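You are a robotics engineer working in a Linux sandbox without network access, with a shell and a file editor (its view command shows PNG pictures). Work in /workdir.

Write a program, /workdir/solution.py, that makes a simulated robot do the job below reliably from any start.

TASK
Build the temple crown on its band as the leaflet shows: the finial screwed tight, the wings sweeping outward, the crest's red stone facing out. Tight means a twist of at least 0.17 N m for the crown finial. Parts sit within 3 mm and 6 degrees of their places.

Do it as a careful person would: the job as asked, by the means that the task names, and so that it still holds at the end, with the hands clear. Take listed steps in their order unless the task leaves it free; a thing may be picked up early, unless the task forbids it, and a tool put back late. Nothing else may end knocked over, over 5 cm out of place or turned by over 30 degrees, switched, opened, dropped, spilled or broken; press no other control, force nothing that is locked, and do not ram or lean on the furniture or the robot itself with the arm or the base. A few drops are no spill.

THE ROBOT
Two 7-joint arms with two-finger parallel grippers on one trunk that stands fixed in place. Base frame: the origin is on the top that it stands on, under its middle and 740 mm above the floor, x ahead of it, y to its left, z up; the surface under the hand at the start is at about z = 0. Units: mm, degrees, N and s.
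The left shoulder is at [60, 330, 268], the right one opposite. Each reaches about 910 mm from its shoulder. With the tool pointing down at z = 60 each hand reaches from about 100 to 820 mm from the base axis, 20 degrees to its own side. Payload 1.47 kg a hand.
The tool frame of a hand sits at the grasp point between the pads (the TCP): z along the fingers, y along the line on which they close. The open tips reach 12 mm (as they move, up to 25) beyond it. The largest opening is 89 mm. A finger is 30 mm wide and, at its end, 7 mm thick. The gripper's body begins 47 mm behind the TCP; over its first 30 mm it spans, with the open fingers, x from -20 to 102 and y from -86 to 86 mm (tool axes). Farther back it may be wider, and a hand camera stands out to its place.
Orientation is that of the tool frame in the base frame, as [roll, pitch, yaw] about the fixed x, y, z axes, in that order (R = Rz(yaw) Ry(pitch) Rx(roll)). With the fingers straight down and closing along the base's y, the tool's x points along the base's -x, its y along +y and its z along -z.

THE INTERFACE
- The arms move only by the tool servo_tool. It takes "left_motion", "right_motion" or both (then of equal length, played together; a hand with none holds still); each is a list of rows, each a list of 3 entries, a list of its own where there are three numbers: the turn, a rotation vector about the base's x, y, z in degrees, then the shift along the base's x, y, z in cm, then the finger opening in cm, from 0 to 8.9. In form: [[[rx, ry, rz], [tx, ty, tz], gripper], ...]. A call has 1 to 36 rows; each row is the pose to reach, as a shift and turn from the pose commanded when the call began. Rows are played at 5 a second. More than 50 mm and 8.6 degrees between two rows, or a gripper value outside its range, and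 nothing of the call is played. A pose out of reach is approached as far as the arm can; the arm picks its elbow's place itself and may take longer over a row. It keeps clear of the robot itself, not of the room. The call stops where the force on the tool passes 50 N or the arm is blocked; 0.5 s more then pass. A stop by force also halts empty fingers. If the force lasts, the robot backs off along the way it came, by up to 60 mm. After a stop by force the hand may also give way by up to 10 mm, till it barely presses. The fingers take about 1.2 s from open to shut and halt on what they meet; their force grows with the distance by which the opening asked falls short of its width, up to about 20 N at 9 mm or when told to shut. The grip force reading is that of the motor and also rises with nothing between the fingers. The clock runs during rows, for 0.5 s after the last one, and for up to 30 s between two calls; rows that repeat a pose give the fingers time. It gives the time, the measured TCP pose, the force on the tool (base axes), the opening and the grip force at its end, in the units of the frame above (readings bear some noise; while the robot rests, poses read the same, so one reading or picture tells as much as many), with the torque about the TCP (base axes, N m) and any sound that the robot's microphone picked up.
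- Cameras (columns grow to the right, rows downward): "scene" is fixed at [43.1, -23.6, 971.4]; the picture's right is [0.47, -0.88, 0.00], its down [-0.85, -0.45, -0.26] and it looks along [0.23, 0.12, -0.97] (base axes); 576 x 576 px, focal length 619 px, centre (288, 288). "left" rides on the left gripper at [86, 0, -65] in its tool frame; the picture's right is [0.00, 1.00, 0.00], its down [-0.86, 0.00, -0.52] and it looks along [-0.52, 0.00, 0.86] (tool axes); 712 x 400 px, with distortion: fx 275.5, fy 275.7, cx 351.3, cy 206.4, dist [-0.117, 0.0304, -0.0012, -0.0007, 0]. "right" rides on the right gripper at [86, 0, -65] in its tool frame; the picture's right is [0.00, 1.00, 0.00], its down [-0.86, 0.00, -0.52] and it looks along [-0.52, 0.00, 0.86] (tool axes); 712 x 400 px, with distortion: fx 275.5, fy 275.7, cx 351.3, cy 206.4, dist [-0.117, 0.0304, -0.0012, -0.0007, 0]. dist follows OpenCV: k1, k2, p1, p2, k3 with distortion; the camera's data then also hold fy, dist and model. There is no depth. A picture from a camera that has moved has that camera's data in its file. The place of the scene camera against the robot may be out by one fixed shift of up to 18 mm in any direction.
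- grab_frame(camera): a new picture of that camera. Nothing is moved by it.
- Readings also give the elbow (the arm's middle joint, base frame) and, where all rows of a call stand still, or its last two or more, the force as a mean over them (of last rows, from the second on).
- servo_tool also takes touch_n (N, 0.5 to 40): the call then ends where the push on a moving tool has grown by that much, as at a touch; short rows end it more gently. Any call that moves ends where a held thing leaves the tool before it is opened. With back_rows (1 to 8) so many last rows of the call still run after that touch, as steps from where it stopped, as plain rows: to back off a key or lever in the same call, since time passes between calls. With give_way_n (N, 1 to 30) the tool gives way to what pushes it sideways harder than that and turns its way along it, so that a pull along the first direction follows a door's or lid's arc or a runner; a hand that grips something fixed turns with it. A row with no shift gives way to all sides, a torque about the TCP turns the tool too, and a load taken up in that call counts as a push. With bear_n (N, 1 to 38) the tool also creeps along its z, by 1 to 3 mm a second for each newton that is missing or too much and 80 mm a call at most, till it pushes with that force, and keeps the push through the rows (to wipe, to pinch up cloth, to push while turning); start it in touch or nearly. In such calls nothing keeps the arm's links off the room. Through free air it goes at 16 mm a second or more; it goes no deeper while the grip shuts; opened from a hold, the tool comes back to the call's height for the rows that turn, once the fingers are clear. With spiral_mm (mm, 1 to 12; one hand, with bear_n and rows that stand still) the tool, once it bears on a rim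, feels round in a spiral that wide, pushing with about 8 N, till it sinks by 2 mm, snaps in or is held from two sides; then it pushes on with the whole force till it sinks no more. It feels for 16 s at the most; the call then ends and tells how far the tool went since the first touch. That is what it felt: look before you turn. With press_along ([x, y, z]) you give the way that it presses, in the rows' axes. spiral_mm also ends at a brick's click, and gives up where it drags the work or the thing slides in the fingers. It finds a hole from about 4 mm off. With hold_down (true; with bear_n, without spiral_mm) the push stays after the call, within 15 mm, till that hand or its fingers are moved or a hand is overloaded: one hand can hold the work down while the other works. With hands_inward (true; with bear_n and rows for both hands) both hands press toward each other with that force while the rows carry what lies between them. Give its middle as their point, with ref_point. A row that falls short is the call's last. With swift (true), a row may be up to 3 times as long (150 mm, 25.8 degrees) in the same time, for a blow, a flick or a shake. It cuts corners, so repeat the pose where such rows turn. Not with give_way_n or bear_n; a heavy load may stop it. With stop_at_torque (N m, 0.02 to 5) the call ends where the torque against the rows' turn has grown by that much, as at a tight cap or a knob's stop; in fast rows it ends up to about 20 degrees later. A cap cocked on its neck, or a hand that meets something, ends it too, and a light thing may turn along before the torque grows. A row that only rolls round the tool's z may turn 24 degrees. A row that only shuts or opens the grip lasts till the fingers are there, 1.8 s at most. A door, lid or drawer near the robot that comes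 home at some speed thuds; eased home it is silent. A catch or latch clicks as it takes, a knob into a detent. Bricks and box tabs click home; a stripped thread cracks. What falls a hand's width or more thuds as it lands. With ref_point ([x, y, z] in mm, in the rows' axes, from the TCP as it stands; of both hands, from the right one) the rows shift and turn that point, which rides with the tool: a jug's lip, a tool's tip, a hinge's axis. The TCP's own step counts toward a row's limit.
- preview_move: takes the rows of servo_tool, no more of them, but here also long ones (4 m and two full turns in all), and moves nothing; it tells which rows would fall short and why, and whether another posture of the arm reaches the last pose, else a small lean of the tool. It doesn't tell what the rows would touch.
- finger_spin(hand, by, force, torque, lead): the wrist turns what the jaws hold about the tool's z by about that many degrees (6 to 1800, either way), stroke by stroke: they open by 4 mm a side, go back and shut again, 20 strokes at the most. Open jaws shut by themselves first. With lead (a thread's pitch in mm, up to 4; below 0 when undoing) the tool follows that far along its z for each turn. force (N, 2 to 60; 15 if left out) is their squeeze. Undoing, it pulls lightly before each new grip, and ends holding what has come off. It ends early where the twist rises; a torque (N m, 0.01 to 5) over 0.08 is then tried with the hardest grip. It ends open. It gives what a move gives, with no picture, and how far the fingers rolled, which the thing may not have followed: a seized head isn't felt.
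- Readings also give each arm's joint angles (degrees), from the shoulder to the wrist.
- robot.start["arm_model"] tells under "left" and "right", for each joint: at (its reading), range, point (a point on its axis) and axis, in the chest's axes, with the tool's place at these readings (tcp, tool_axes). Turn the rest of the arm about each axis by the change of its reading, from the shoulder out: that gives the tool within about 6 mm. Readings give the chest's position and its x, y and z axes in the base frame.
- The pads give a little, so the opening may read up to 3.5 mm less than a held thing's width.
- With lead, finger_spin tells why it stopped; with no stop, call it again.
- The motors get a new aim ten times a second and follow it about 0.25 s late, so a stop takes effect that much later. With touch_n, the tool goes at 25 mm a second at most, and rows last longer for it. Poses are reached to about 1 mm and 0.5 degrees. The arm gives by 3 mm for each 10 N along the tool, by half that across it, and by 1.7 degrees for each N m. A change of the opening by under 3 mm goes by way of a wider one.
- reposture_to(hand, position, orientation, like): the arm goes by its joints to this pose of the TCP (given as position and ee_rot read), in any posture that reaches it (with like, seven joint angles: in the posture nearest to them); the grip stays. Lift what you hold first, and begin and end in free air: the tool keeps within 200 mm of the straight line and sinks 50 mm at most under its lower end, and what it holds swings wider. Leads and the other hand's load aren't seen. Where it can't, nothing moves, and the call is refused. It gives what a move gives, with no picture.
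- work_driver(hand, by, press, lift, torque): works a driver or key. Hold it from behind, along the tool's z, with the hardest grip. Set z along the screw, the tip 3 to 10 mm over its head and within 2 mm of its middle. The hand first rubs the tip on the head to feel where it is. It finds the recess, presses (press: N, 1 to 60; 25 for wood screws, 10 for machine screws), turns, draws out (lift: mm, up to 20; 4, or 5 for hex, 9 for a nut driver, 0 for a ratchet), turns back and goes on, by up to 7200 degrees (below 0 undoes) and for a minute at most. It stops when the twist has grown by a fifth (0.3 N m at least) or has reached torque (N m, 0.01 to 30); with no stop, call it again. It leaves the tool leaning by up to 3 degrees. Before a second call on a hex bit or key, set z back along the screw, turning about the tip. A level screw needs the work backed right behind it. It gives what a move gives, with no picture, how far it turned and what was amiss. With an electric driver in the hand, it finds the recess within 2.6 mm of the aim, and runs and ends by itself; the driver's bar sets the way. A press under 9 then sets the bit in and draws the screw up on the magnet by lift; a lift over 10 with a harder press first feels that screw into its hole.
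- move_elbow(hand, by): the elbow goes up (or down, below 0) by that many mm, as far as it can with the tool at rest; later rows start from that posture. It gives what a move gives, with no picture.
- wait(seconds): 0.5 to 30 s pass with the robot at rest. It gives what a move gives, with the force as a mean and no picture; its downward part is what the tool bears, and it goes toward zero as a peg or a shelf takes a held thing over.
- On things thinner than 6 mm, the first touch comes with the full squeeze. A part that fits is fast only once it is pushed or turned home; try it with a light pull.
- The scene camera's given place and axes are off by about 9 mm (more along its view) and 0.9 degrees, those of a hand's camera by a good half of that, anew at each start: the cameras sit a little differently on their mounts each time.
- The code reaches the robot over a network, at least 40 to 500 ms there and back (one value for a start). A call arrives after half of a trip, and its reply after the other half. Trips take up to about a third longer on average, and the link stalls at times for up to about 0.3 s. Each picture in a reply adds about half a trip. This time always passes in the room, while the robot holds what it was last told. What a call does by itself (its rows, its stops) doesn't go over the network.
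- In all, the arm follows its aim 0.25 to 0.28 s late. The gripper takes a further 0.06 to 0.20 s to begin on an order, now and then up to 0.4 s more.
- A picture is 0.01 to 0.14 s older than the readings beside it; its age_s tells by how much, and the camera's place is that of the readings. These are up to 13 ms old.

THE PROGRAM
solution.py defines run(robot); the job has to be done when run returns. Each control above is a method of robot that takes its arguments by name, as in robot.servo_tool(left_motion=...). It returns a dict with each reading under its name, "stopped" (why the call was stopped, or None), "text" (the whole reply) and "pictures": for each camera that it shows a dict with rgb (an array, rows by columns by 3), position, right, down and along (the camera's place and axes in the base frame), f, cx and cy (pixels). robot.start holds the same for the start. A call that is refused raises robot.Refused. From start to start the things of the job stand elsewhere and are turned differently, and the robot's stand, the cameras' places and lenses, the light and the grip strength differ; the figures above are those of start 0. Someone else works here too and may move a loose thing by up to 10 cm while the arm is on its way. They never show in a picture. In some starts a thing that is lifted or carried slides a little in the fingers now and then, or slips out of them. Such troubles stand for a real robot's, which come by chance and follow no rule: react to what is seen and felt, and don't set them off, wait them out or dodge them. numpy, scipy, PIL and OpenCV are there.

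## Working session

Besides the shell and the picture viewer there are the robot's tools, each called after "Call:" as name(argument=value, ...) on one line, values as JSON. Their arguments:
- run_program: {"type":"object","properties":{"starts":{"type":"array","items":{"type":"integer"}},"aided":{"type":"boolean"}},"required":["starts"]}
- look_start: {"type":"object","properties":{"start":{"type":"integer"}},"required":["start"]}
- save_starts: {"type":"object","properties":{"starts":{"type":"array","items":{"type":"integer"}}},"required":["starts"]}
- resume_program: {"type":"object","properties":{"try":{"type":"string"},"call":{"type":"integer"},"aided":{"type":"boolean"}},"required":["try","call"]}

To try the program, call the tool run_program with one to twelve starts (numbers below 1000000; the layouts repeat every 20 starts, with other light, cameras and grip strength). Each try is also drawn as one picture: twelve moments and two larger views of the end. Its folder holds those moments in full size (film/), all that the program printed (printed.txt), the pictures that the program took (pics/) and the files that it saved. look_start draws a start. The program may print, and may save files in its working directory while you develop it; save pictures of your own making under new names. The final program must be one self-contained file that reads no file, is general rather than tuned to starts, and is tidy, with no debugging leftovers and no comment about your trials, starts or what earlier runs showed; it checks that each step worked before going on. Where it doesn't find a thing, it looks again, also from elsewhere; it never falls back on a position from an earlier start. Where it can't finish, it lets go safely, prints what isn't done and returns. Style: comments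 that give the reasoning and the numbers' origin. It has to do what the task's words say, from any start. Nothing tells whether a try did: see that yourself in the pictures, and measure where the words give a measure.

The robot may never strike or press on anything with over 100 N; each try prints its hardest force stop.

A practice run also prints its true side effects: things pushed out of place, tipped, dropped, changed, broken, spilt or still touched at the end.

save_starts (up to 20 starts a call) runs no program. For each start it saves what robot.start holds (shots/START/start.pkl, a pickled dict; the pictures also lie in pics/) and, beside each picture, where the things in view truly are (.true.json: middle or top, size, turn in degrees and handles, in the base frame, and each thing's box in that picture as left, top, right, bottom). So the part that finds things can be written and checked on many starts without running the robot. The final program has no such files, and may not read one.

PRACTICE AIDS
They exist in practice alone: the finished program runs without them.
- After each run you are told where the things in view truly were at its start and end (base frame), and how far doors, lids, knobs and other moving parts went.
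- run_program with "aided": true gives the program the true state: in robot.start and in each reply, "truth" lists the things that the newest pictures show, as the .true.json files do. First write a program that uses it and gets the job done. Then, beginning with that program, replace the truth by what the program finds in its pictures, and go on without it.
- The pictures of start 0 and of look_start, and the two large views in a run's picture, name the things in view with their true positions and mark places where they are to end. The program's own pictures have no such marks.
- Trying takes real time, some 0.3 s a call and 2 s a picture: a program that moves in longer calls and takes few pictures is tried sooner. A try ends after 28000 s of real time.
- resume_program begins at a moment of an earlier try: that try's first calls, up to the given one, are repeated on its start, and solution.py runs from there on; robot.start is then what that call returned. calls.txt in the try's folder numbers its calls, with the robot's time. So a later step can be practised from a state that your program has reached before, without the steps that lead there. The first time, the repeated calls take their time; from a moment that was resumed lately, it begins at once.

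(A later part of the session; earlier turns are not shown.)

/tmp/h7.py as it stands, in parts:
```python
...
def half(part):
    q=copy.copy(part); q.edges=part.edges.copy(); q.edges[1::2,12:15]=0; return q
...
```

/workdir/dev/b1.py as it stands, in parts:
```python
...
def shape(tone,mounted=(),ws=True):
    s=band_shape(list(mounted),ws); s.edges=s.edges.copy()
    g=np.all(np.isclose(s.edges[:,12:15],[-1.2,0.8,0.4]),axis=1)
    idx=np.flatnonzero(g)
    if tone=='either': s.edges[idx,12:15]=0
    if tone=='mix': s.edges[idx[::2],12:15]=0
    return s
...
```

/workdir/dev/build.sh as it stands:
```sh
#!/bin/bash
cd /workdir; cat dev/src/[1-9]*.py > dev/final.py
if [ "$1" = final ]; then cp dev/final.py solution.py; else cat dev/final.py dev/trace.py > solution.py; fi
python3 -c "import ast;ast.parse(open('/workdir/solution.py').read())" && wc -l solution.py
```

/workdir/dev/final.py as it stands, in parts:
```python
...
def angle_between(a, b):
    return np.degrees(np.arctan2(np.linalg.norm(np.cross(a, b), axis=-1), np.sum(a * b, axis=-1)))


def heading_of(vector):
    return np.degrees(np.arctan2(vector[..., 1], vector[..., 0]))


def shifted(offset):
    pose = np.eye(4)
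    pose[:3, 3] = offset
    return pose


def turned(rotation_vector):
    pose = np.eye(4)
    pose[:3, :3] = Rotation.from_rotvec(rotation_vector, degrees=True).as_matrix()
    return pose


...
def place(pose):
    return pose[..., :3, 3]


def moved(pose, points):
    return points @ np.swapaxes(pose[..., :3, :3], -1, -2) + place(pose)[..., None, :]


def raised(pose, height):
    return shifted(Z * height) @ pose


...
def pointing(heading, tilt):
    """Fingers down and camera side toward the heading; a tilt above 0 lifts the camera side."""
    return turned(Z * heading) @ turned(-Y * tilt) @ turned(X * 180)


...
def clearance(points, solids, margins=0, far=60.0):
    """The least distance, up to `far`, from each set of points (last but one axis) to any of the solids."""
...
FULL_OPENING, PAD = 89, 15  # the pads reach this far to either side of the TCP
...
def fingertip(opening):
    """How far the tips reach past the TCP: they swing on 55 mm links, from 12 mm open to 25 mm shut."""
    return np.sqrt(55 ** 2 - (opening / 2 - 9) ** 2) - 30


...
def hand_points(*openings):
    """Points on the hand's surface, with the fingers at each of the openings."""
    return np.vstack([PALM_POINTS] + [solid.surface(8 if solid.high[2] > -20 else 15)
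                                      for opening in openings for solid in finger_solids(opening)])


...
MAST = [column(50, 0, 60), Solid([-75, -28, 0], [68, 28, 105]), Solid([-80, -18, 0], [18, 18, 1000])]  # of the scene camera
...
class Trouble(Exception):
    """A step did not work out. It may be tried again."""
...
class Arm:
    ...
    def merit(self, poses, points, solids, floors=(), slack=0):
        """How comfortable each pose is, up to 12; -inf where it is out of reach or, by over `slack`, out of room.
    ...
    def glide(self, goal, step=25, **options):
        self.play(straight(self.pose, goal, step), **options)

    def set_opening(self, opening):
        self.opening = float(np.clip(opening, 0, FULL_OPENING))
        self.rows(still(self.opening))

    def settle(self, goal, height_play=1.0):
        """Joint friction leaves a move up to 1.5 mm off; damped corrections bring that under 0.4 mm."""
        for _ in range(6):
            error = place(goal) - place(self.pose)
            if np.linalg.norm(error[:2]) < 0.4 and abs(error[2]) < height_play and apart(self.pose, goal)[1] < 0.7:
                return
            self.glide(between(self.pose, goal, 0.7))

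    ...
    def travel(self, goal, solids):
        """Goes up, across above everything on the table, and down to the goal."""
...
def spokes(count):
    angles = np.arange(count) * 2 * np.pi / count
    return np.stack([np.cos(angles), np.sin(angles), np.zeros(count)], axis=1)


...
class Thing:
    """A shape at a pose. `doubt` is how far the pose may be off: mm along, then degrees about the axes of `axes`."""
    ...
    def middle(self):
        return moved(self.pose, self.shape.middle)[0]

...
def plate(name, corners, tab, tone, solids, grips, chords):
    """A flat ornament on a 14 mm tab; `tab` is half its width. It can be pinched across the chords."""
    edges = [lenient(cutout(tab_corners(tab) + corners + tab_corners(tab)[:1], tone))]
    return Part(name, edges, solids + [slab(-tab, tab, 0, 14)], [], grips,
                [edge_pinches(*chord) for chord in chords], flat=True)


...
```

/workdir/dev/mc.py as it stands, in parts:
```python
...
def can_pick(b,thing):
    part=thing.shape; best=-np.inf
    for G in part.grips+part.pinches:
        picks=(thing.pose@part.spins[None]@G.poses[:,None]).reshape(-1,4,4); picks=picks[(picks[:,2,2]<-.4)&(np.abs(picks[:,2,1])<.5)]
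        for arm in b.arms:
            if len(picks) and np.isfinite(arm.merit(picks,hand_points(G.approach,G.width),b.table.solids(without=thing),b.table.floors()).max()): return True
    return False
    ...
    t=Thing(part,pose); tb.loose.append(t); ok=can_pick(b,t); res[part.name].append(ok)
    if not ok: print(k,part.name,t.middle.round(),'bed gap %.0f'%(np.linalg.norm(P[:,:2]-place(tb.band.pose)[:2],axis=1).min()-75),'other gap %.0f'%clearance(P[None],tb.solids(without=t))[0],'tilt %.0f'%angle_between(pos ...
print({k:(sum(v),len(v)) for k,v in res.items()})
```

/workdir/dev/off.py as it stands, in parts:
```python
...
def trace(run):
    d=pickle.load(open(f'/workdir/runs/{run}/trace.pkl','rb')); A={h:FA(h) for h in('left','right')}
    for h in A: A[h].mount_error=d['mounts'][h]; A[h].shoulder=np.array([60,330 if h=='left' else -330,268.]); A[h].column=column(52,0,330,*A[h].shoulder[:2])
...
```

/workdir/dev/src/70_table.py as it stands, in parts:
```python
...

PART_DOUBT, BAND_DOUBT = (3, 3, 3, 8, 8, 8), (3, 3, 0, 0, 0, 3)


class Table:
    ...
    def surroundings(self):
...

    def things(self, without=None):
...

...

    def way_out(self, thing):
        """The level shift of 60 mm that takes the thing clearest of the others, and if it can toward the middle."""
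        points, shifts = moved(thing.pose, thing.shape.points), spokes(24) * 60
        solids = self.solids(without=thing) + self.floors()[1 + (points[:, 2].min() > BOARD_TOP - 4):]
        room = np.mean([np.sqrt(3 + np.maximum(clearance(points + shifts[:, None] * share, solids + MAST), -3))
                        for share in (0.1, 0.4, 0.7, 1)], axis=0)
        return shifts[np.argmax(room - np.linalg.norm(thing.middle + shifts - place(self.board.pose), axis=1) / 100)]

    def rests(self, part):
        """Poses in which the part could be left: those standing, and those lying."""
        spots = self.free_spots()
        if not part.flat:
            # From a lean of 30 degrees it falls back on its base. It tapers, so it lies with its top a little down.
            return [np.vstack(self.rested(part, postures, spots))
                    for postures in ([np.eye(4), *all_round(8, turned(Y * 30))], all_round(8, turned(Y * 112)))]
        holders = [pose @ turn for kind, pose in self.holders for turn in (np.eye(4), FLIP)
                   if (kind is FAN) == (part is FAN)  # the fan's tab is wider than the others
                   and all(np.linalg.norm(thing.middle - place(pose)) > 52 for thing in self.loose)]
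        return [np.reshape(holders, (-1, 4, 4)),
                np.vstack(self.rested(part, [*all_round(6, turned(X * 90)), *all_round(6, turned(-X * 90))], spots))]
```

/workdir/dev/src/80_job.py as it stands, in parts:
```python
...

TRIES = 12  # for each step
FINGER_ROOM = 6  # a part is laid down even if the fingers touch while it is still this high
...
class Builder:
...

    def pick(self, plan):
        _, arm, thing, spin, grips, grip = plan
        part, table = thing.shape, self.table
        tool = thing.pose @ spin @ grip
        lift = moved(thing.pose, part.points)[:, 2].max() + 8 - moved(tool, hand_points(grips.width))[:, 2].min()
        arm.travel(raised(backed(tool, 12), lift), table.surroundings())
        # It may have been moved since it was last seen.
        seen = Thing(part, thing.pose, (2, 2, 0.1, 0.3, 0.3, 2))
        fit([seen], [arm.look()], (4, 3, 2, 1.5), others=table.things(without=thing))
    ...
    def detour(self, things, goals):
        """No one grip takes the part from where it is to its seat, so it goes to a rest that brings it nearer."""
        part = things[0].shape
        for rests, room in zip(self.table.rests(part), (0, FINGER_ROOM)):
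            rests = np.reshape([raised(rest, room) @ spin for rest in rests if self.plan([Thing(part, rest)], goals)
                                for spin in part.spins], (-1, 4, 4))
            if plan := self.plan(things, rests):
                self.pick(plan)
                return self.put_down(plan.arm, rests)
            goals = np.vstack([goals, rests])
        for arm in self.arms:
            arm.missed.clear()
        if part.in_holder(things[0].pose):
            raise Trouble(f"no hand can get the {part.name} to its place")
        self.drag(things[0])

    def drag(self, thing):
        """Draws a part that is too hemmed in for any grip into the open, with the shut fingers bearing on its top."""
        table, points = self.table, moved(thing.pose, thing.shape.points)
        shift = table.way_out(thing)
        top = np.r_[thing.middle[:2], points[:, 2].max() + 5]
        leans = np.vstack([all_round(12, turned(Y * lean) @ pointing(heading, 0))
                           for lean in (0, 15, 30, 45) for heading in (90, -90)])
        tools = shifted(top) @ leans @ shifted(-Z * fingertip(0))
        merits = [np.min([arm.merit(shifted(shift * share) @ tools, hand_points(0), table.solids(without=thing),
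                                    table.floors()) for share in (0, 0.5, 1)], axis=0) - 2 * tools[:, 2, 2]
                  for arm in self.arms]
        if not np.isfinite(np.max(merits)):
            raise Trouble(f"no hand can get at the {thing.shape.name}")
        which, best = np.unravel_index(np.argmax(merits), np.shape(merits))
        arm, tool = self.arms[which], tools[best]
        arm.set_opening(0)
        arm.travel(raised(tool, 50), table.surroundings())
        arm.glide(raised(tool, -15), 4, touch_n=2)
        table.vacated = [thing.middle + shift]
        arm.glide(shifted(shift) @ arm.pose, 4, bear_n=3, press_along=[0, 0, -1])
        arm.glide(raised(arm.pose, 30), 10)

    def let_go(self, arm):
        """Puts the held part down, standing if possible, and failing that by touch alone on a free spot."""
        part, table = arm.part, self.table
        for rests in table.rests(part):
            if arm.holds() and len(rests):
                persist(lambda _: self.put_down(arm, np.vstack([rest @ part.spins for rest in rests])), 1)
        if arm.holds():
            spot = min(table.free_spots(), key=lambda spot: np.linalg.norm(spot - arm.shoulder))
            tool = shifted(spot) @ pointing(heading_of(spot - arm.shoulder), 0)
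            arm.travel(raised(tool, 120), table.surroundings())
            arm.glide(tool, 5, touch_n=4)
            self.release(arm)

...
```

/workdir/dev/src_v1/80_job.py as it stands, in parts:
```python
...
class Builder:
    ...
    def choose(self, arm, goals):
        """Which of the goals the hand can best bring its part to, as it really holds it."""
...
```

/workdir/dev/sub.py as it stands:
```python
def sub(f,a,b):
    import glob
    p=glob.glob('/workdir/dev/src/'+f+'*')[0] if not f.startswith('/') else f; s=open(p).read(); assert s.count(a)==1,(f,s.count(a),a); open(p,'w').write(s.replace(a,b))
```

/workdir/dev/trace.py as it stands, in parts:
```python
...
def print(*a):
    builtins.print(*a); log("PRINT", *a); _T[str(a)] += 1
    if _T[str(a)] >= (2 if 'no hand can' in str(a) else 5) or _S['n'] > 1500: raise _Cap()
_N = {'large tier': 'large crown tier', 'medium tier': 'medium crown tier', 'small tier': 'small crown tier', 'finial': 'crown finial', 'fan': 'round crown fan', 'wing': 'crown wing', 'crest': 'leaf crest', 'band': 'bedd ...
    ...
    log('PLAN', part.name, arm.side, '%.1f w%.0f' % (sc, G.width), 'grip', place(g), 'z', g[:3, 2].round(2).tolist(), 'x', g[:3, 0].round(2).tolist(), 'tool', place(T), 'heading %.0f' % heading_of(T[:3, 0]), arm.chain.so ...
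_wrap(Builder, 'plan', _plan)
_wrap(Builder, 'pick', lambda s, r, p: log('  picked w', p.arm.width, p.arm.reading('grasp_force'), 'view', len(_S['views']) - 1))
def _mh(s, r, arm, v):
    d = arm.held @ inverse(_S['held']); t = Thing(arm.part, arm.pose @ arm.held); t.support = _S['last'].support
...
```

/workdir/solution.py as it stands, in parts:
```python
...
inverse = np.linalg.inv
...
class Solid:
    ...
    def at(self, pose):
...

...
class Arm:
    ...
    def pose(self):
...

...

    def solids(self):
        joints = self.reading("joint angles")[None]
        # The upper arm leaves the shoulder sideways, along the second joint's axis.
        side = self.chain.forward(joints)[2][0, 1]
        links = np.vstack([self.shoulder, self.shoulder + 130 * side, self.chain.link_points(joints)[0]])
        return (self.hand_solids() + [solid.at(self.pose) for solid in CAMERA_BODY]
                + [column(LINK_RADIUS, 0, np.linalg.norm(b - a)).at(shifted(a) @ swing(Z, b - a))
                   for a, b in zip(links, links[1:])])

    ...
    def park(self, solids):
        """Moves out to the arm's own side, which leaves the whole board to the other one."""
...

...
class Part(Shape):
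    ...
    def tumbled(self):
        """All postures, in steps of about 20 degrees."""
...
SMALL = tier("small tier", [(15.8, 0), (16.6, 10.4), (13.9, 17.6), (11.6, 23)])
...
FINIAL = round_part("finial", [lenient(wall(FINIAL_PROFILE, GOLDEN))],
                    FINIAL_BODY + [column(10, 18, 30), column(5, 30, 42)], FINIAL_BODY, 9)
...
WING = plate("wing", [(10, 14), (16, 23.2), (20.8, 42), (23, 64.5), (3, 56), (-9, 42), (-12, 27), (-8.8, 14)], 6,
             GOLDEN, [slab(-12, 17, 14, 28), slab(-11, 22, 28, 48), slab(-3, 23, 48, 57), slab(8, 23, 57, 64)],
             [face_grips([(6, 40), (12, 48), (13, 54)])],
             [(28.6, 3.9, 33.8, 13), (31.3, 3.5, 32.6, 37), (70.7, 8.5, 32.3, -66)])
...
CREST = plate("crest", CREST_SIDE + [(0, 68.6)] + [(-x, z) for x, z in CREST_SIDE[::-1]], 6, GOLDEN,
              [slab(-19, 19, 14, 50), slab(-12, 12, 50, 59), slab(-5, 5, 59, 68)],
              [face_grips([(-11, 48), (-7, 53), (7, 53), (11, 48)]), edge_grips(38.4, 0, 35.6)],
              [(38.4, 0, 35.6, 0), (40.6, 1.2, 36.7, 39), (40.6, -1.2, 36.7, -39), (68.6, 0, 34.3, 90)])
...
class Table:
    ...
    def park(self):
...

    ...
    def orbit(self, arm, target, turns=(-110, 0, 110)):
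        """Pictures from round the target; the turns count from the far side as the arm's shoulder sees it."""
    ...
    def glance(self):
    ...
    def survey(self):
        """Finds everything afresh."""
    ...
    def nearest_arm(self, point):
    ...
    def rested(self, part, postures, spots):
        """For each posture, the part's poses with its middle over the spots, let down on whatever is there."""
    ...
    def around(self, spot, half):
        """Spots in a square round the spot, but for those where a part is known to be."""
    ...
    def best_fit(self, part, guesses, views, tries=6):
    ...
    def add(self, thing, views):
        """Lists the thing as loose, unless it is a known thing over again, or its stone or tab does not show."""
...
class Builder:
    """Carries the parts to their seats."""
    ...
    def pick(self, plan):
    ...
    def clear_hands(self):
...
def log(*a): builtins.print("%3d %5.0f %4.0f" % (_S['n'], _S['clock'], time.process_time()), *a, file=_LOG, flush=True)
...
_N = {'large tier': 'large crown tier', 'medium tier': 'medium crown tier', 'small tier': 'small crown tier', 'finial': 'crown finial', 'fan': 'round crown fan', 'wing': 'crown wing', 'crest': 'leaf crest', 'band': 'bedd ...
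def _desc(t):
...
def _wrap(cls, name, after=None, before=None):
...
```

```bash
cd /workdir; cat > /tmp/ed.py <<'E'
exec(open('/workdir/dev/sub.py').read())
import re
s=open('/workdir/dev/src/80_job.py').read()
a=s.index('    def drag(self, thing):'); b=s.index('    def let_go(')
s=s[:a]+'''    def plan_push(self, thing):
        """An arm, the pose of its shut fingers just behind the thing, and the way to push it clear."""
        table, points, hand = self.table, moved(thing.pose, thing.shape.points), hand_points(0)
        solids, floors = table.solids(without=thing), table.floors()
        for way in table.ways_out(thing):
            # The fingers' narrow side is upright; their backs overhang, and would wedge a plate.
            tools = np.array([turned(way * lean) @ pointing(heading_of(way * side), 0)
                              for side in (1, -1) for lean in (0, 15, -15, 30, -30, 45, -45)])
            behind = thing.middle + way * (((points - thing.middle) @ way).min() - PAD - 3)
            tools[:, :3, 3] = behind - tools[:, :3, 2] * fingertip(0)
            tools[:, 2, 3] = max(thing.middle[2] - 8, points[:, 2].min() + 0.7) - (tools[:, 2, :3] @ hand.T).min(axis=1)
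            merits = [np.min([arm.merit(shifted(way * distance) @ tools, hand, solids, floors)
                              for distance in np.linspace(0, PUSH, 4)], axis=0) - 4 * tools[:, 2, 2] for arm in self.arms]
            if np.isfinite(np.max(merits)):
                which, best = np.unravel_index(np.argmax(merits), np.shape(merits))
                return self.arms[which], tools[best], way
        raise Trouble(f"no hand can get at the {thing.shape.name}")

    def push(self, thing):
        """Pushes a part that is too hemmed in for any grip into the open."""
        arm, tool, way = self.plan_push(thing)
        arm.set_opening(0)
        arm.travel(raised(tool, 60), self.table.surroundings())
        arm.glide(raised(tool, 3), 10, touch_n=4)
        if arm.stopped:
            raise Trouble(f"the hand met something on its way down behind the {thing.shape.name}")
        arm.settle(tool, 0.4)
        self.table.vacated = [thing.middle + way * PUSH]
        arm.glide(shifted(way * PUSH) @ tool, 5, touch_n=8)
        arm.glide(shifted(Z * 20 - way * 5) @ arm.pose, 10, touch_n=8)

'''+s[b:]
s=s.replace('self.drag(things[0])','self.push(things[0])')
open('/workdir/dev/src/80_job.py','w').write(s)
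s=open('/workdir/dev/src/70_table.py').read()
a=s.index('    def way_out('); b=s.index('    def rests(')
s=s[:a]+'''    def ways_out(self, thing):
        """The level directions in which the thing can be pushed. First come those to most room, and to the middle."""
        points, ways = moved(thing.pose, thing.shape.points), spokes(36)
        steps = [solid for solid in self.floors() if solid.middle[2] + solid.half[2] > points[:, 2].min() + 4]
        room = np.array([clearance(points + ways[:, None] * distance, self.solids(without=thing) + steps + MAST)
                         for distance in np.linspace(0, PUSH, 7)])
        astray = np.linalg.norm(thing.middle + ways * PUSH - place(self.board.pose), axis=1)
        order = np.argsort(astray / 5 - room[-1])
        return ways[order[(room.min(axis=0) > np.minimum(room[0], 0) - 2)[order]]]

'''+s[b:]
s=s.replace('''PART_DOUBT, BAND_DOUBT = (3, 3, 3, 8, 8, 8), (3, 3, 0, 0, 0, 3)
''','''PART_DOUBT, BAND_DOUBT = (3, 3, 3, 8, 8, 8), (3, 3, 0, 0, 0, 3)
PUSH = 65  # along the rim of the band's bed, this takes a part a finger's room away from it
''')
open('/workdir/dev/src/70_table.py','w').write(s)
sub('/workdir/dev/mc.py','''    if not ok: print(k,''','''    if not ok:
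        try:
            t1=time.time(); arm,tool,way=b.plan_push(t); t2=Thing(part,shifted(way*55)@pose); tb.loose[-1]=t2
            print('PUSH',arm.side,'lean %.0f'%angle_between(tool[:3,2],-Z),'out %.0f'%angle_between(way,(t.middle-place(tb.band.pose))*[1,1,0]),can_pick(b,t2),'%.0fs'%(time.time()-t1),end=' ');  tb.loose[-1]=t
        except Trouble: print('NO PUSH',end=' ')
    if not ok: print(k,''')
E
python3 /tmp/ed.py; (python3 dev/mc.py 0 > /tmp/m0.txt 2>&1 & python3 dev/mc.py 1 > /tmp/m1.txt 2>&1; wait); cat /tmp/m0.txt /tmp/m1.txt | head -70
```

```text
PUSH left lean 30 out 65 True 3s 14 wing [371.  43.  14.] bed gap 3 other gap 42 tilt 90
PUSH left lean 45 out 59 True 3s 12 wing [319. -58.  14.] bed gap 2 other gap 43 tilt 90
PUSH right lean 30 out 61 True 2s 17 crest [400. -58.  14.] bed gap 9 other gap 39 tilt 90
PUSH left lean 45 out 59 True 4s 1 finial [321.  24.  23.] bed gap 10 other gap 46 tilt 100
PUSH right lean 45 out 51 True 1s 5 wing [ 336. -137.   14.] bed gap 6 other gap 47 tilt 90
PUSH left lean 15 out 65 True 3s 16 crest [274. -99.  14.] bed gap 11 other gap 49 tilt 90
PUSH right lean 30 out 76 True 2s 2 wing [ 217. -135.   14.] bed gap 5 other gap 40 tilt 90
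PUSH right lean 15 out 134 True 0s 18 wing [ 237. -148.   14.] bed gap 120 other gap 12 tilt 90
PUSH right lean 45 out 65 True 3s 2 crest [294. -78.  14.] bed gap 2 other gap 42 tilt 90
PUSH left lean 0 out 106 True 1s 12 small tier [304. -14.  27.] bed gap 10 other gap 42 tilt 112
PUSH left lean 15 out 68 True 3s 2 wing [295. -84.  14.] bed gap 7 other gap 44 tilt 90
PUSH right lean 45 out 60 True 3s 12 wing [238.  19.  14.] bed gap 1 other gap 36 tilt 90
PUSH right lean 30 out 69 True 1s 3 wing [355. -56.  14.] bed gap 4 other gap 38 tilt 90
NO PUSH 17 wing [ 277. -203.   14.] bed gap 2 other gap 45 tilt 90
PUSH left lean 0 out 76 True 2s 4 small tier [300. -92.  27.] bed gap 14 other gap 54 tilt 112
PUSH right lean 0 out 105 True 2s 19 small tier [ 334. -192.   27.] bed gap 13 other gap 37 tilt 112
{'wing': (50, 59), 'crest': (28, 31), 'small tier': (34, 37), 'finial': (40, 41), 'fan': (24, 24), 'large tier': (34, 34)}
PUSH left lean 30 out 57 True 3s 9 wing [327. 131.  14.] bed gap 10 other gap 50 tilt 90
PUSH left lean 45 out 61 True 3s 14 wing [365.  42.  14.] bed gap 5 other gap 44 tilt 90
PUSH right lean 30 out 73 True 3s 19 wing [322.  -0.  14.] bed gap 1 other gap 35 tilt 90
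PUSH right lean 45 out 72 True 5s 3 finial [251.  23.  23.] bed gap 1 other gap 36 tilt 100
PUSH left lean 15 out 96 True 1s 18 wing [417. -59.  14.] bed gap 15 other gap 41 tilt 90
PUSH left lean 30 out 111 False 1s 0 small tier [239.  -7.  27.] bed gap 3 other gap 34 tilt 112
PUSH left lean 45 out 57 True 3s 15 finial [258. -67.  23.] bed gap 2 other gap 30 tilt 100
PUSH right lean 45 out 58 True 3s 5 wing [ 339. -114.   14.] bed gap -0 other gap 36 tilt 90
PUSH right lean 30 out 74 True 3s 11 finial [ 257. -118.   23.] bed gap 4 other gap 37 tilt 100
PUSH right lean 30 out 63 True 4s 10 wing [314.  83.  14.] bed gap 4 other gap 47 tilt 90
PUSH left lean 0 out 109 False 1s 7 small tier [338.  14.  27.] bed gap 10 other gap 48 tilt 112
PUSH right lean 30 out 54 True 3s 2 wing [311. -49.  14.] bed gap 12 other gap 54 tilt 90
PUSH right lean 30 out 160 True 2s 6 wing [ 241. -260.   14.] bed gap 117 other gap 3 tilt 90
PUSH right lean 30 out 63 True 3s 10 crest [314.  83.  14.] bed gap 1 other gap 44 tilt 90
PUSH left lean 15 out 65 True 0s 3 crest [433.  86.  14.] bed gap 11 other gap 39 tilt 90
PUSH left lean 0 out 103 False 2s 1 small tier [302.  38.  27.] bed gap 4 other gap 43 tilt 112
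PUSH left lean 15 out 91 True 1s 0 wing [279. -39.  14.] bed gap 4 other gap 28 tilt 90
PUSH left lean 30 out 59 True 3s 13 small tier [282. -16.  27.] bed gap 7 other gap 31 tilt 112
{'wing': (42, 51), 'fan': (30, 30), 'small tier': (34, 38), 'crest': (24, 26), 'finial': (40, 43), 'large tier': (27, 27)}
```

```bash
cd /workdir; cat > /tmp/ed.py <<'E'
exec(open('/workdir/dev/sub.py').read())
sub('70','points, ways = moved(thing.pose, thing.shape.points), spokes(36)','points, ways = thing.edge_points(), spokes(36)')
sub('80','table, points, hand = self.table, moved(thing.pose, thing.shape.points), hand_points(0)','table, points, hand = self.table, thing.edge_points(), hand_points(0)')
sub('40','''    def solids(self):
        return [solid.at(self.pose) for solid in self.shape.solids]
''','''    def solids(self):
        return [solid.at(self.pose) for solid in self.shape.solids]

    def edge_points(self):
        return moved(self.pose, self.shape.edges[:, :3])
''')
E
python3 /tmp/ed.py
cat > dev/x6.py <<'E'

def _exp(robot):
    b = Builder(robot); tb = b.table; tb.survey()
    def lay(part, k):
        thing = [t for t in tb.loose if t.shape is part][0]; tb.park()
        plan = b.plan([thing], thing.pose[None]); b.pick(plan); arm = plan.arm
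        spot = place(tb.band.pose) + spokes(36)[k] * (100 if part.flat else 98)
        if part.flat:
            rests = np.array([shifted(spot + Z * 14) @ turned(Z * (k * 10 + s)) @ turned(X * r) @ shifted(-part.middle) for s in (0, 180) for r in (70, -70)])
            rests = raised(rests, 30)
        else: rests = np.array([shifted(spot + Z * 50) @ turned(Z * s) @ turned(Y * 100) @ shifted(-part.middle) @ q for s in range(0, 360, 45) for q in part.spins])
        tools = rests @ inverse(arm.held); m = arm.merit(tools, hand_points(arm.width), tb.solids(), tb.floors())
        if np.isfinite(m.max()): goal = tools[np.argmax(m)]
        else: goal = shifted(spot + Z * 90) @ pointing(heading_of(spot - arm.shoulder), 0) @ turned(X * 15); log('plain drop')
        arm.travel(goal, tb.surroundings()); arm.set_opening(arm.width + 12); arm.part = None; b.clear_hands(); return spot
    def find(part, spot):
        b.clear_hands(); tb.glance(); q = min(_S['truth'][_N[part.name]], key=lambda q: np.linalg.norm(q['centre'] - spot)); spot = np.array([*q['centre'][:2], 25.])
        near = tb.orbit(tb.nearest_arm(spot), spot, (-135, -45, 45, 135)); t = tb.best_fit(part, tb.rested(part, part.tumbled(), tb.around(spot, 12)), near, 30); tb.add(t, near); tb.park(); return t
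    for k, part in ((9, WING), (17, CREST), (12, SMALL), (5, FINIAL)):
        try:
            t = find(part, lay(part, k)); log('BEFORE', _desc(t), 'gap', np.linalg.norm((t.edge_points() - place(tb.band.pose))[:, :2], axis=1).min() - 75); b.push(t); tb.loose.remove(t)
            t = find(part, tb.vacated[0]); log('AFTER', _desc(t), tb.vacated, 'gap', np.linalg.norm((t.edge_points() - place(tb.band.pose))[:, :2], axis=1).min() - 75)
        except Trouble as e: log('T', e); b.clear_hands()
_run = _exp
_wrap(Builder, 'plan_push', lambda s, r, t: log('PUSH', r[0].side, place(r[1]), r[1][:3, 2], r[2]))
E
dev/build.sh; cat dev/x6.py >> solution.py
```

```text
1817 solution.py
```

Call:
run_program(starts=[16], aided=true)

```text
start 16: the program ran to its end; ended at 842 s after 462 calls; force stops 0; side effects: none; picture: runs/031_start16/film.png
truly, at the start (base frame, mm): bedded crown band middle [382.0, -89.0, 85.0], turned 80.0 degrees; large crown tier middle [163.0, -74.0, 28.0], turned -96.0 degrees; medium crown tier middle [274.0, 41.0, 26.0], turned -99.0 degrees; small crown tier middle [426.0, 201.0, 24.0], turned -7.0 degrees; round crown fan middle [355.0, -250.0, 60.0], turned -90.0 degrees; leaf crest middle [195.0, -250.0, 48.0], turned -90.0 degrees; crown wing middle [275.0, -205.0, 46.0], turned -90.0 degrees; crown wing middle [275.0, -305.0, 46.0], turned -90.0 degrees; crown finial middle [244.0, 188.0, 33.0], turned -157.0 degrees; crown leaflet middle [611.0, -21.0, 133.0], turned -89.0 degrees; folded blue t-shirt middle [345.0, -536.0, 29.0], turned -90.0 degrees; folded blue t-shirt middle [359.0, -534.0, 9.0], turned -91.0 degrees; red work board middle [320.0, -50.0, 13.0], turned -90.0 degrees; yellow polishing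 cloth middle [541.0, 341.0, 20.0]; washing basket middle [385.0, 394.0, 30.0], turned -90.0 degrees; blue work t-shirt middle [299.0, 390.0, 50.0]
truly, at the end (base frame, mm): bedded crown band middle [382.0, -89.0, 85.0], turned 80.0 degrees; large crown tier middle [163.0, -74.0, 28.0], turned -96.0 degrees; medium crown tier middle [274.0, 41.0, 26.0], turned -99.0 degrees; small crown tier middle [391.0, 44.0, 24.0], turned 10.0 degrees; round crown fan middle [355.0, -250.0, 60.0], turned -90.0 degrees; leaf crest middle [271.0, -43.0, 14.0], turned -71.0 degrees; crown wing middle [275.0, -205.0, 46.0], turned -90.0 degrees; crown wing middle [392.0, 133.0, 14.0], turned -35.0 degrees; crown finial middle [416.0, -1.0, 33.0], turned -120.0 degrees; folded blue t-shirt middle [345.0, -536.0, 29.0], turned -90.0 degrees; folded blue t-shirt middle [359.0, -534.0, 9.0], turned -91.0 degrees
truly, parts that move: red gift box inner wall turns from 90 (shut) to 0 (open) degrees: -0 at the start, -0 to -0 on the way, -0 at the end
```

```bash
cd /workdir; V='xxxx' W=330 dev/lg 031_start16 | grep 'BEFORE\|AFTER\|PUSH\|plain\|NOT FOUND\| T \|TROUBLE\|Error\|touch_n' | sed 's/stopped in row.*//' | cut -c1-260
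```

```text
108   207   42 plain drop
143   276   50 BEFORE wing [360.1  41.3  14. ] tilt 90 yaw -31 sup 0.69 | err [0.1 0.3 0. ] true tilt 90 yaw -31.0 gap 34.96763926968866
143   276   51 PUSH left [335.1  -1.9  37. ] [ 0. -0. -1.] [0.5 0.9 0. ]
179   347   59 AFTER wing [391.4 132.9  14. ] tilt 90 yaw -35 sup 0.68 | err [-0.6 -0.1  0. ] true tilt 90 yaw -35.0 [array([392.6,  97.6,  14. ])] gap 121.20981797793576
197   374   61 plain drop
232   438   69 BEFORE crest [258.3 -91.8  15.2] tilt 88 yaw -40 sup 0.64 | err [0.3 0.2 1.2] true tilt 90 yaw -40.0 gap 24.370197804723503
232   438   69 PUSH left [ 241.3 -138.7   37.1] [ 0. -0. -1.] [0.3 0.9 0. ]
272   517   76 AFTER crest [272.2 -42.1  14. ] tilt 90 yaw -71 sup 0.69 | err [1.2 0.9 0. ] true tilt 90 yaw -71.0 [array([280.6, -30.7,  15.2])] gap 17.450786064474997
288   540   76 plain drop
323   601   79 BEFORE small tier [343.6   5.1  23.5] tilt 0 yaw -79 sup 0.81 | err [-0.4  0.1 -0.5] true tilt 0 yaw 13.0 gap 9.929131392095357
323   601   79 PUSH left [313.1 -12.4  40.7] [ 0.2 -0.2 -1. ] [0.8 0.6 0. ]
365   676   82 AFTER small tier [390.8  44.   23.5] tilt 0 yaw -103 sup 0.83 | err [-0.2  0.  -0.5] true tilt 0 yaw 10.0 [array([393.4,  46.8,  23.5])] gap 41.68920457877702
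385   706   83 plain drop
420   768   86 BEFORE finial [437.8  -5.9  33. ] tilt 0 yaw -137 sup 0.67 | err [-0.2  0.1  0. ] true tilt 0 yaw -124.0 gap 12.82693567309012
420   768   87 PUSH right [467.5 -11.2  49.3] [ 0.  0. -1.] [-1.   0.2  0. ]
432   791   87     servo_tool right {'touch_n': 8} [444.5  -7.7  49.1] w 0.1 F [-0.1, 0.0, -0.1] | 
462   842   89 AFTER finial [415.8  -1.4  33. ] tilt 0 yaw -5 sup 0.66 | err [-0.2 -0.4  0. ] true tilt 0 yaw -120.0 [array([373.8,   5.3,  33. ])] gap 6.640133383955103
```

```bash
cd /workdir; cat > /tmp/ed.py <<'E'
exec(open('/workdir/dev/sub.py').read())
sub('80','''            tools[:, 2, 3] = max(thing.middle[2] - 8, points[:, 2].min() + 0.7) - (tools[:, 2, :3] @ hand.T).min(axis=1)
            merits = [np.min([arm.merit(shifted(way * distance) @ tools, hand, solids, floors)
                              for distance in np.linspace(0, PUSH, 4)], axis=0) - 4 * tools[:, 2, 2] for arm in self.arms]
''','''            tools[:, 2, 3] = height - (tools[:, 2, :3] @ hand.T).min(axis=1)
            merits = [np.min([arm.merit(shifted(way * distance) @ tools, hand, solids, floors) - 4 * tools[:, 2, 2]
                              for distance in np.linspace(0, PUSH, 4)], axis=0) for arm in self.arms]
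''')
sub('80','''        for way in table.ways_out(thing):
''','''        height = max(points[:, 2].min() + 0.7, thing.middle[2] - 12)  # low, so that it slides rather than tips
        for way in table.ways_out(thing):
''')
sub('80','''            if np.isfinite(np.max(merits)):
                which, best = np.unravel_index(np.argmax(merits), np.shape(merits))
                return self.arms[which], tools[best], way
''','''            if np.isfinite(np.max(merits)):
                return *self.choose(tools, merits), way
''')
sub('80','''        which, best = np.unravel_index(np.argmax(merits), np.shape(merits))
        arm, tool = self.arms[which], tools[best]
''','''        arm, tool = self.choose(tools, merits)
''')
sub('80','''    def pick(self, plan):''','''    def choose(self, tools, merits):
        """The best arm and tool pose, given the poses' merits for each arm."""
        if not np.isfinite(np.max(merits)):
            raise Trouble("there is no room for either hand")
        which, best = np.unravel_index(np.argmax(merits), np.shape(merits))
        return self.arms[which], tools[best]

    def pick(self, plan):''')
sub('80','TRIES = 12  # for each step','TRIES = 24  # for each step; a plate that has fallen flat needs up to three just to get it upright and seated')
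sub('/workdir/dev/trace.py',"_S['n'] > 1500","_S['n'] > 2600")
sub('/workdir/dev/trace.py',"(2 if 'no hand can' in str(a) else 5)","(2 if 'no hand can' in str(a) else 3 if 'not to be seen' in str(a) else 9)")
sub('/workdir/dev/trace.py',"_wrap(Builder, 'plan', _plan)\n","_wrap(Builder, 'plan', _plan)\n_wrap(Builder, 'plan_push', lambda s, r, t: log('PUSH', r[0].side, place(r[1]), r[1][:3, 2], r[2]))\n")
E
python3 /tmp/ed.py; grep -il crack runs/*/log.txt; dev/build.sh; awk 'length>120{print FILENAME": "FNR": "length}' dev/src/*.py; python3 --version
```

```text
1824 solution.py
dev/src/20_kinematics.py: 37: 124
dev/src/30_arm.py: 241: 121
dev/src/70_table.py: 44: 122
dev/src/70_table.py: 105: 121
Python 3.13.15
```

Call:
run_program(starts=[25,22,23,28,33,37], aided=true)

```text
start 25: the program ran to its end; ended at 1432 s after 776 calls; force stops 0; side effects: none; picture: runs/032_start25/film.png
truly, at the start (base frame, mm): bedded crown band middle [246.0, -83.0, 85.0], turned 14.0 degrees; large crown tier middle [371.0, 109.0, 28.0], turned 168.0 degrees; medium crown tier middle [147.0, 90.0, 21.0], turned -22.0 degrees; small crown tier middle [363.0, 215.0, 24.0], turned -86.0 degrees; round crown fan middle [355.0, -250.0, 60.0], turned -90.0 degrees; leaf crest middle [195.0, -250.0, 48.0], turned -90.0 degrees; crown wing middle [275.0, -205.0, 46.0], turned -90.0 degrees; crown wing middle [275.0, -305.0, 46.0], turned -90.0 degrees; crown finial middle [191.0, 157.0, 33.0], turned -82.0 degrees; red work board middle [320.0, -50.0, 13.0], turned -90.0 degrees; crown leaflet middle [598.0, -15.0, 133.0], turned -90.0 degrees
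truly, at the end (base frame, mm): bedded crown band middle [246.0, -83.0, 85.0], turned 14.0 degrees; large crown tier middle [246.0, -84.0, 81.0], turned 141.0 degrees; medium crown tier middle [246.0, -84.0, 110.0], turned -53.0 degrees; small crown tier middle [246.0, -84.0, 135.0], turned -91.0 degrees; round crown fan middle [237.0, -47.0, 94.0], turned 14.0 degrees; leaf crest middle [256.0, -122.0, 82.0], turned 14.0 degrees; crown wing middle [195.0, -96.0, 80.0], turned -165.0 degrees; crown wing middle [297.0, -70.0, 80.0], turned 15.0 degrees; crown finial middle [246.0, -83.0, 168.0], turned -141.0 degrees; folded blue t-shirt middle [346.0, -536.0, 29.0], turned -89.0 degrees; folded blue t-shirt middle [359.0, -534.0, 9.0], turned -91.0 degrees
truly, parts that move: red gift box inner wall turns from 90 (shut) to 0 (open) degrees: -0 at the start, -0 to -0 on the way, -0 at the end; red gift box left front ear turns from 90 (shut) to 0 (open) degrees: -0 at the start, -0 to -0 on the way, -0 at the end
Trouble: the crest had to be put down for a new grip
The crown is built.

start 22: the program ran to its end; ended at 1231 s after 725 calls; force stops 0; side effects: none; picture: runs/032_start22/film.png
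truly, at the start (base frame, mm): bedded crown band middle [207.0, -38.0, 85.0], turned -60.0 degrees; large crown tier middle [365.0, 97.0, 28.0], turned 126.0 degrees; medium crown tier middle [148.0, 156.0, 21.0], turned -65.0 degrees; small crown tier middle [406.0, 244.0, 24.0], turned -70.0 degrees; round crown fan middle [355.0, -250.0, 60.0], turned -90.0 degrees; leaf crest middle [195.0, -250.0, 48.0], turned -90.0 degrees; crown wing middle [275.0, -205.0, 46.0], turned -90.0 degrees; crown wing middle [275.0, -305.0, 46.0], turned -90.0 degrees; crown finial middle [247.0, 197.0, 33.0], turned -126.0 degrees; crown leaflet middle [602.0, -83.0, 133.0], turned -92.0 degrees; red work board middle [320.0, -50.0, 13.0], turned -90.0 degrees; folded blue t-shirt middle [346.0, -536.0, 29.0], turned -89.0 degrees; folded blue t-shirt middle [359.0, -534.0, 9.0], turned -91.0 degrees; blue work t-shirt middle [299.0, 391.0, 50.0]; yellow polishing cloth middle [541.0, 341.0, 20.0]; washing basket middle [385.0, 394.0, 30.0], turned -90.0 degrees
truly, at the end (base frame, mm): bedded crown band middle [207.0, -38.0, 85.0], turned -60.0 degrees; large crown tier middle [207.0, -38.0, 81.0], turned -61.0 degrees; medium crown tier middle [206.0, -38.0, 110.0], turned 13.0 degrees; small crown tier middle [207.0, -39.0, 135.0], turned 44.0 degrees; round crown fan middle [242.0, -17.0, 94.0], turned -60.0 degrees; leaf crest middle [173.0, -57.0, 82.0], turned -60.0 degrees; crown wing middle [180.0, 8.0, 80.0], turned 121.0 degrees; crown wing middle [234.0, -83.0, 80.0], turned -59.0 degrees; crown finial middle [207.0, -38.0, 168.0], turned 97.0 degrees; wooden cloth tray middle [355.0, 595.0, 10.0], turned 0.0 degrees; folded blue t-shirt middle [346.0, -536.0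, 29.0], turned -89.0 degrees; folded blue t-shirt middle [359.0, -534.0, 9.0], turned -91.0 degrees; red gift box inner wall middle [375.0, 1032.0, 2.0], turned to -0.0 degrees (shut 90.0, open 0.0)
truly, parts that move: red gift box inner wall turns from 90 (shut) to 0 (open) degrees: -0 at the start, -0 to -0 on the way, -0 at the end; red gift box wall top turns from 90 (shut) to 0 (open) degrees: -0 at the start, -0 to -0 on the way, -0 at the end; red gift box left front ear turns from 90 (shut) to 0 (open) degrees: -0 at the start, -0 to -0 on the way, -0 at the end
Trouble: the small tier is no longer where it was
The crown is built.

start 23: the program ran to its end; ended at 1325 s after 702 calls; force stops 0; side effects: none; picture: runs/032_start23/film.png
truly, at the start (base frame, mm): bedded crown band middle [336.0, 40.0, 85.0], turned -63.0 degrees; large crown tier middle [278.0, 306.0, 28.0], turned 24.0 degrees; medium crown tier middle [130.0, 140.0, 14.0], turned 134.0 degrees; small crown tier middle [268.0, 174.0, 24.0], turned -172.0 degrees; round crown fan middle [355.0, -150.0, 60.0], turned -90.0 degrees; leaf crest middle [195.0, -150.0, 48.0], turned -90.0 degrees; crown wing middle [275.0, -105.0, 46.0], turned -90.0 degrees; crown wing middle [275.0, -205.0, 46.0], turned -90.0 degrees; crown finial middle [418.0, 216.0, 33.0], turned -21.0 degrees; crown leaflet middle [610.0, -25.0, 133.0], turned -90.0 degrees; red work board middle [320.0, 50.0, 13.0], turned -90.0 degrees; blue work t-shirt middle [299.0, 490.0, 50.0]; folded blue t-shirt middle [345.0, -436.0, 29.0], turned -90.0 degrees; folded blue t-shirt middle [359.0, -434.0, 9.0], turned -91.0 degrees; yellow polishing cloth middle [541.0, 441.0, 20.0]
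truly, at the end (base frame, mm): bedded crown band middle [336.0, 40.0, 85.0], turned -63.0 degrees; large crown tier middle [337.0, 40.0, 81.0], turned -92.0 degrees; medium crown tier middle [336.0, 39.0, 110.0], turned 74.0 degrees; small crown tier middle [336.0, 40.0, 135.0], turned 3.0 degrees; round crown fan middle [369.0, 57.0, 94.0], turned -63.0 degrees; leaf crest middle [300.0, 22.0, 82.0], turned -63.0 degrees; crown wing middle [360.0, -7.0, 80.0], turned -63.0 degrees; crown wing middle [312.0, 87.0, 80.0], turned 117.0 degrees; crown finial middle [336.0, 40.0, 168.0], turned 102.0 degrees; wooden cloth tray middle [355.0, 695.0, 10.0], turned 0.0 degrees; blue work t-shirt middle [299.0, 490.0, 50.0]; purple coin case middle [275.0, 1040.0, 8.0], turned -95.0 degrees; washing basket middle [385.0, 494.0, 30.0], turned -90.0 degrees; folded blue t-shirt middle [345.0, -436.0, 29.0], turned -90.0 degrees
Trouble: the large tier is no longer where it was
The crown is built.

start 28: the program ran to its end; ended at 1302 s after 710 calls; force stops 0; side effects: none; picture: runs/032_start28/film.png
truly, at the start (base frame, mm): bedded crown band middle [190.0, 10.0, 85.0], turned 34.0 degrees; large crown tier middle [399.0, 5.0, 28.0], turned -59.0 degrees; medium crown tier middle [213.0, 165.0, 26.0], turned -36.0 degrees; small crown tier middle [310.0, -131.0, 24.0], turned -170.0 degrees; round crown fan middle [355.0, -200.0, 60.0], turned -90.0 degrees; leaf crest middle [195.0, -200.0, 48.0], turned -90.0 degrees; crown wing middle [275.0, -155.0, 46.0], turned -90.0 degrees; crown wing middle [275.0, -255.0, 46.0], turned -90.0 degrees; crown finial middle [438.0, 168.0, 33.0], turned -87.0 degrees; crown leaflet middle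 [594.0, 17.0, 133.0], turned -90.0 degrees; yellow polishing cloth middle [541.0, 391.0, 20.0]; washing basket middle [385.0, 444.0, 30.0], turned -90.0 degrees; blue work t-shirt middle [299.0, 441.0, 50.0]; red work board middle [320.0, 0.0, 13.0], turned -90.0 degrees; pink polishing cloth middle [539.0, 495.0, 27.0]
truly, at the end (base frame, mm): bedded crown band middle [190.0, 10.0, 85.0], turned 34.0 degrees; large crown tier middle [190.0, 10.0, 81.0], turned 162.0 degrees; medium crown tier middle [189.0, 10.0, 110.0], turned 155.0 degrees; small crown tier middle [189.0, 10.0, 135.0], turned -164.0 degrees; round crown fan middle [168.0, 44.0, 94.0], turned 33.0 degrees; leaf crest middle [212.0, -23.0, 82.0], turned 34.0 degrees; crown wing middle [233.0, 40.0, 80.0], turned 35.0 degrees; crown wing middle [146.0, -19.0, 80.0], turned -146.0 degrees; crown finial middle [190.0, 10.0, 168.0], turned -64.0 degrees; folded blue t-shirt middle [346.0, -486.0, 29.0], turned -89.0 degrees; blue work t-shirt middle [299.0, 441.0, 50.0]; folded blue t-shirt middle [359.0, -484.0, 9.0], turned -91.0 degrees
truly, parts that move: red gift box inner wall turns from 90 (shut) to 0 (open) degrees: -0 at the start, -0 to -0 on the way, -0 at the end
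Trouble: the finial is no longer where it was
The crown is built.

start 33: the program ran to its end; ended at 2788 s after 1358 calls; force stops 0; side effects: none; picture: runs/032_start33/film.png
truly, at the start (base frame, mm): bedded crown band middle [184.0, -17.0, 85.0], turned 16.0 degrees; large crown tier middle [406.0, 166.0, 28.0], turned 82.0 degrees; medium crown tier middle [415.0, -59.0, 26.0], turned -84.0 degrees; small crown tier middle [123.0, 145.0, 12.0], turned 81.0 degrees; round crown fan middle [355.0, -200.0, 60.0], turned -90.0 degrees; leaf crest middle [195.0, -200.0, 48.0], turned -90.0 degrees; crown wing middle [275.0, -155.0, 46.0], turned -90.0 degrees; crown wing middle [275.0, -255.0, 46.0], turned -90.0 degrees; crown finial middle [244.0, 298.0, 33.0], turned 106.0 degrees; crown leaflet middle [600.0, -69.0, 133.0], turned -92.0 degrees; red work board middle [320.0, 0.0, 13.0], turned -90.0 degrees; yellow polishing cloth middle [541.0, 391.0, 20.0]; blue work t-shirt middle [299.0, 441.0, 50.0]; washing basket middle [385.0, 444.0, 30.0], turned -90.0 degrees; folded blue t-shirt middle [346.0, -486.0, 29.0], turned -89.0 degrees; pink polishing cloth middle [539.0, 495.0, 27.0]
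truly, at the end (base frame, mm): bedded crown band middle [183.0, -17.0, 85.0], turned 16.0 degrees; large crown tier middle [183.0, -16.0, 81.0], turned -57.0 degrees; medium crown tier middle [184.0, -16.0, 110.0], turned -130.0 degrees; small crown tier middle [183.0, -16.0, 135.0], turned 126.0 degrees; round crown fan middle [257.0, -145.0, 46.0], turned 87.0 degrees; leaf crest middle [195.0, -200.0, 48.0], turned -90.0 degrees; crown wing middle [278.0, -159.0, 46.0], turned -91.0 degrees; crown wing middle [275.0, -255.0, 46.0], turned -90.0 degrees; crown finial middle [183.0, -17.0, 168.0], turned 164.0 degrees; wooden cloth tray middle [355.0, 645.0, 10.0], turned 0.0 degrees; folded blue t-shirt middle [346.0, -486.0, 29.0], turned -89.0 degrees; blue work t-shirt middle [299.0, 441.0, 50.0]; folded blue t-shirt middle [359.0, -484.0, 9.0], turned -91.0 degrees
truly, parts that move: red gift box inner wall turns from 90 (shut) to 0 (open) degrees: -0 at the start, -0 to -0 on the way, -0 at the end
Trouble: the right arm was stopped on its way: stopped in row 5 (right hand): the held thing left the tool; the commanded pose is now the measured one
Trouble: the right arm was stopped on its way: stopped (right hand): the held thing left the tool; the commanded pose is now the measured one
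Trouble: the fan is not to be seen
Trouble: the fan is not to be seen
Trouble: the fan is not to be seen
DEV CAP

start 37: the program ran to its end; ended at 1094 s after 629 calls; force stops 0; side effects: none; picture: runs/032_start37/film.png
truly, at the start (base frame, mm): bedded crown band middle [379.0, -162.0, 85.0], turned 64.0 degrees; large crown tier middle [450.0, -5.0, 28.0], turned 124.0 degrees; medium crown tier middle [125.0, 18.0, 14.0], turned 125.0 degrees; small crown tier middle [204.0, -192.0, 24.0], turned -64.0 degrees; round crown fan middle [355.0, -350.0, 60.0], turned -90.0 degrees; leaf crest middle [195.0, -350.0, 48.0], turned -90.0 degrees; crown wing middle [275.0, -305.0, 46.0], turned -90.0 degrees; crown wing middle [275.0, -405.0, 46.0], turned -90.0 degrees; crown finial middle [280.0, 115.0, 33.0], turned -168.0 degrees; folded blue t-shirt middle [346.0, -636.0, 29.0], turned -89.0 degrees; folded blue t-shirt middle [359.0, -634.0, 9.0], turned -91.0 degrees; crown leaflet middle [610.0, -157.0, 133.0], turned -91.0 degrees; red work board middle [320.0, -150.0, 13.0], turned -90.0 degrees; yellow polishing cloth middle [541.0, 241.0, 20.0]; blue work t-shirt middle [299.0, 291.0, 50.0]
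truly, at the end (base frame, mm): bedded crown band middle [379.0, -162.0, 85.0], turned 64.0 degrees; large crown tier middle [379.0, -162.0, 81.0], turned 41.0 degrees; medium crown tier middle [380.0, -162.0, 110.0], turned 38.0 degrees; small crown tier middle [380.0, -161.0, 135.0], turned -12.0 degrees; round crown fan middle [343.0, -144.0, 94.0], turned 63.0 degrees; leaf crest middle [415.0, -179.0, 82.0], turned 63.0 degrees; crown wing middle [356.0, -209.0, 80.0], turned -117.0 degrees; crown wing middle [403.0, -115.0, 80.0], turned 63.0 degrees; crown finial middle [379.0, -162.0, 168.0], turned -179.0 degrees; folded blue t-shirt middle [346.0, -636.0, 29.0], turned -89.0 degrees; folded blue t-shirt middle [359.0, -634.0, 9.0], turned -91.0 degrees
truly, parts that move: red gift box inner wall turns from 90 (shut) to 0 (open) degrees: -0 at the start, -0 to -0 on the way, -0 at the end; red gift box wall top turns from 90 (shut) to 0 (open) degrees: -0 at the start, -0 to -0 on the way, -0 at the end; red gift box front wall turns from 90 (shut) to 0 (open) degrees: -0 at the start, -0 to -0 on the way, -0 at the end; red gift box left front ear turns from 90 (shut) to 0 (open) degrees: -0 at the start, -0 to -0 on the way, -0 at the end; red gift box left side turns from 90 (shut) to 0 (open) degrees: 0 at the start, 0 to 0 on the way, 0 at the end
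The crown is built.
```

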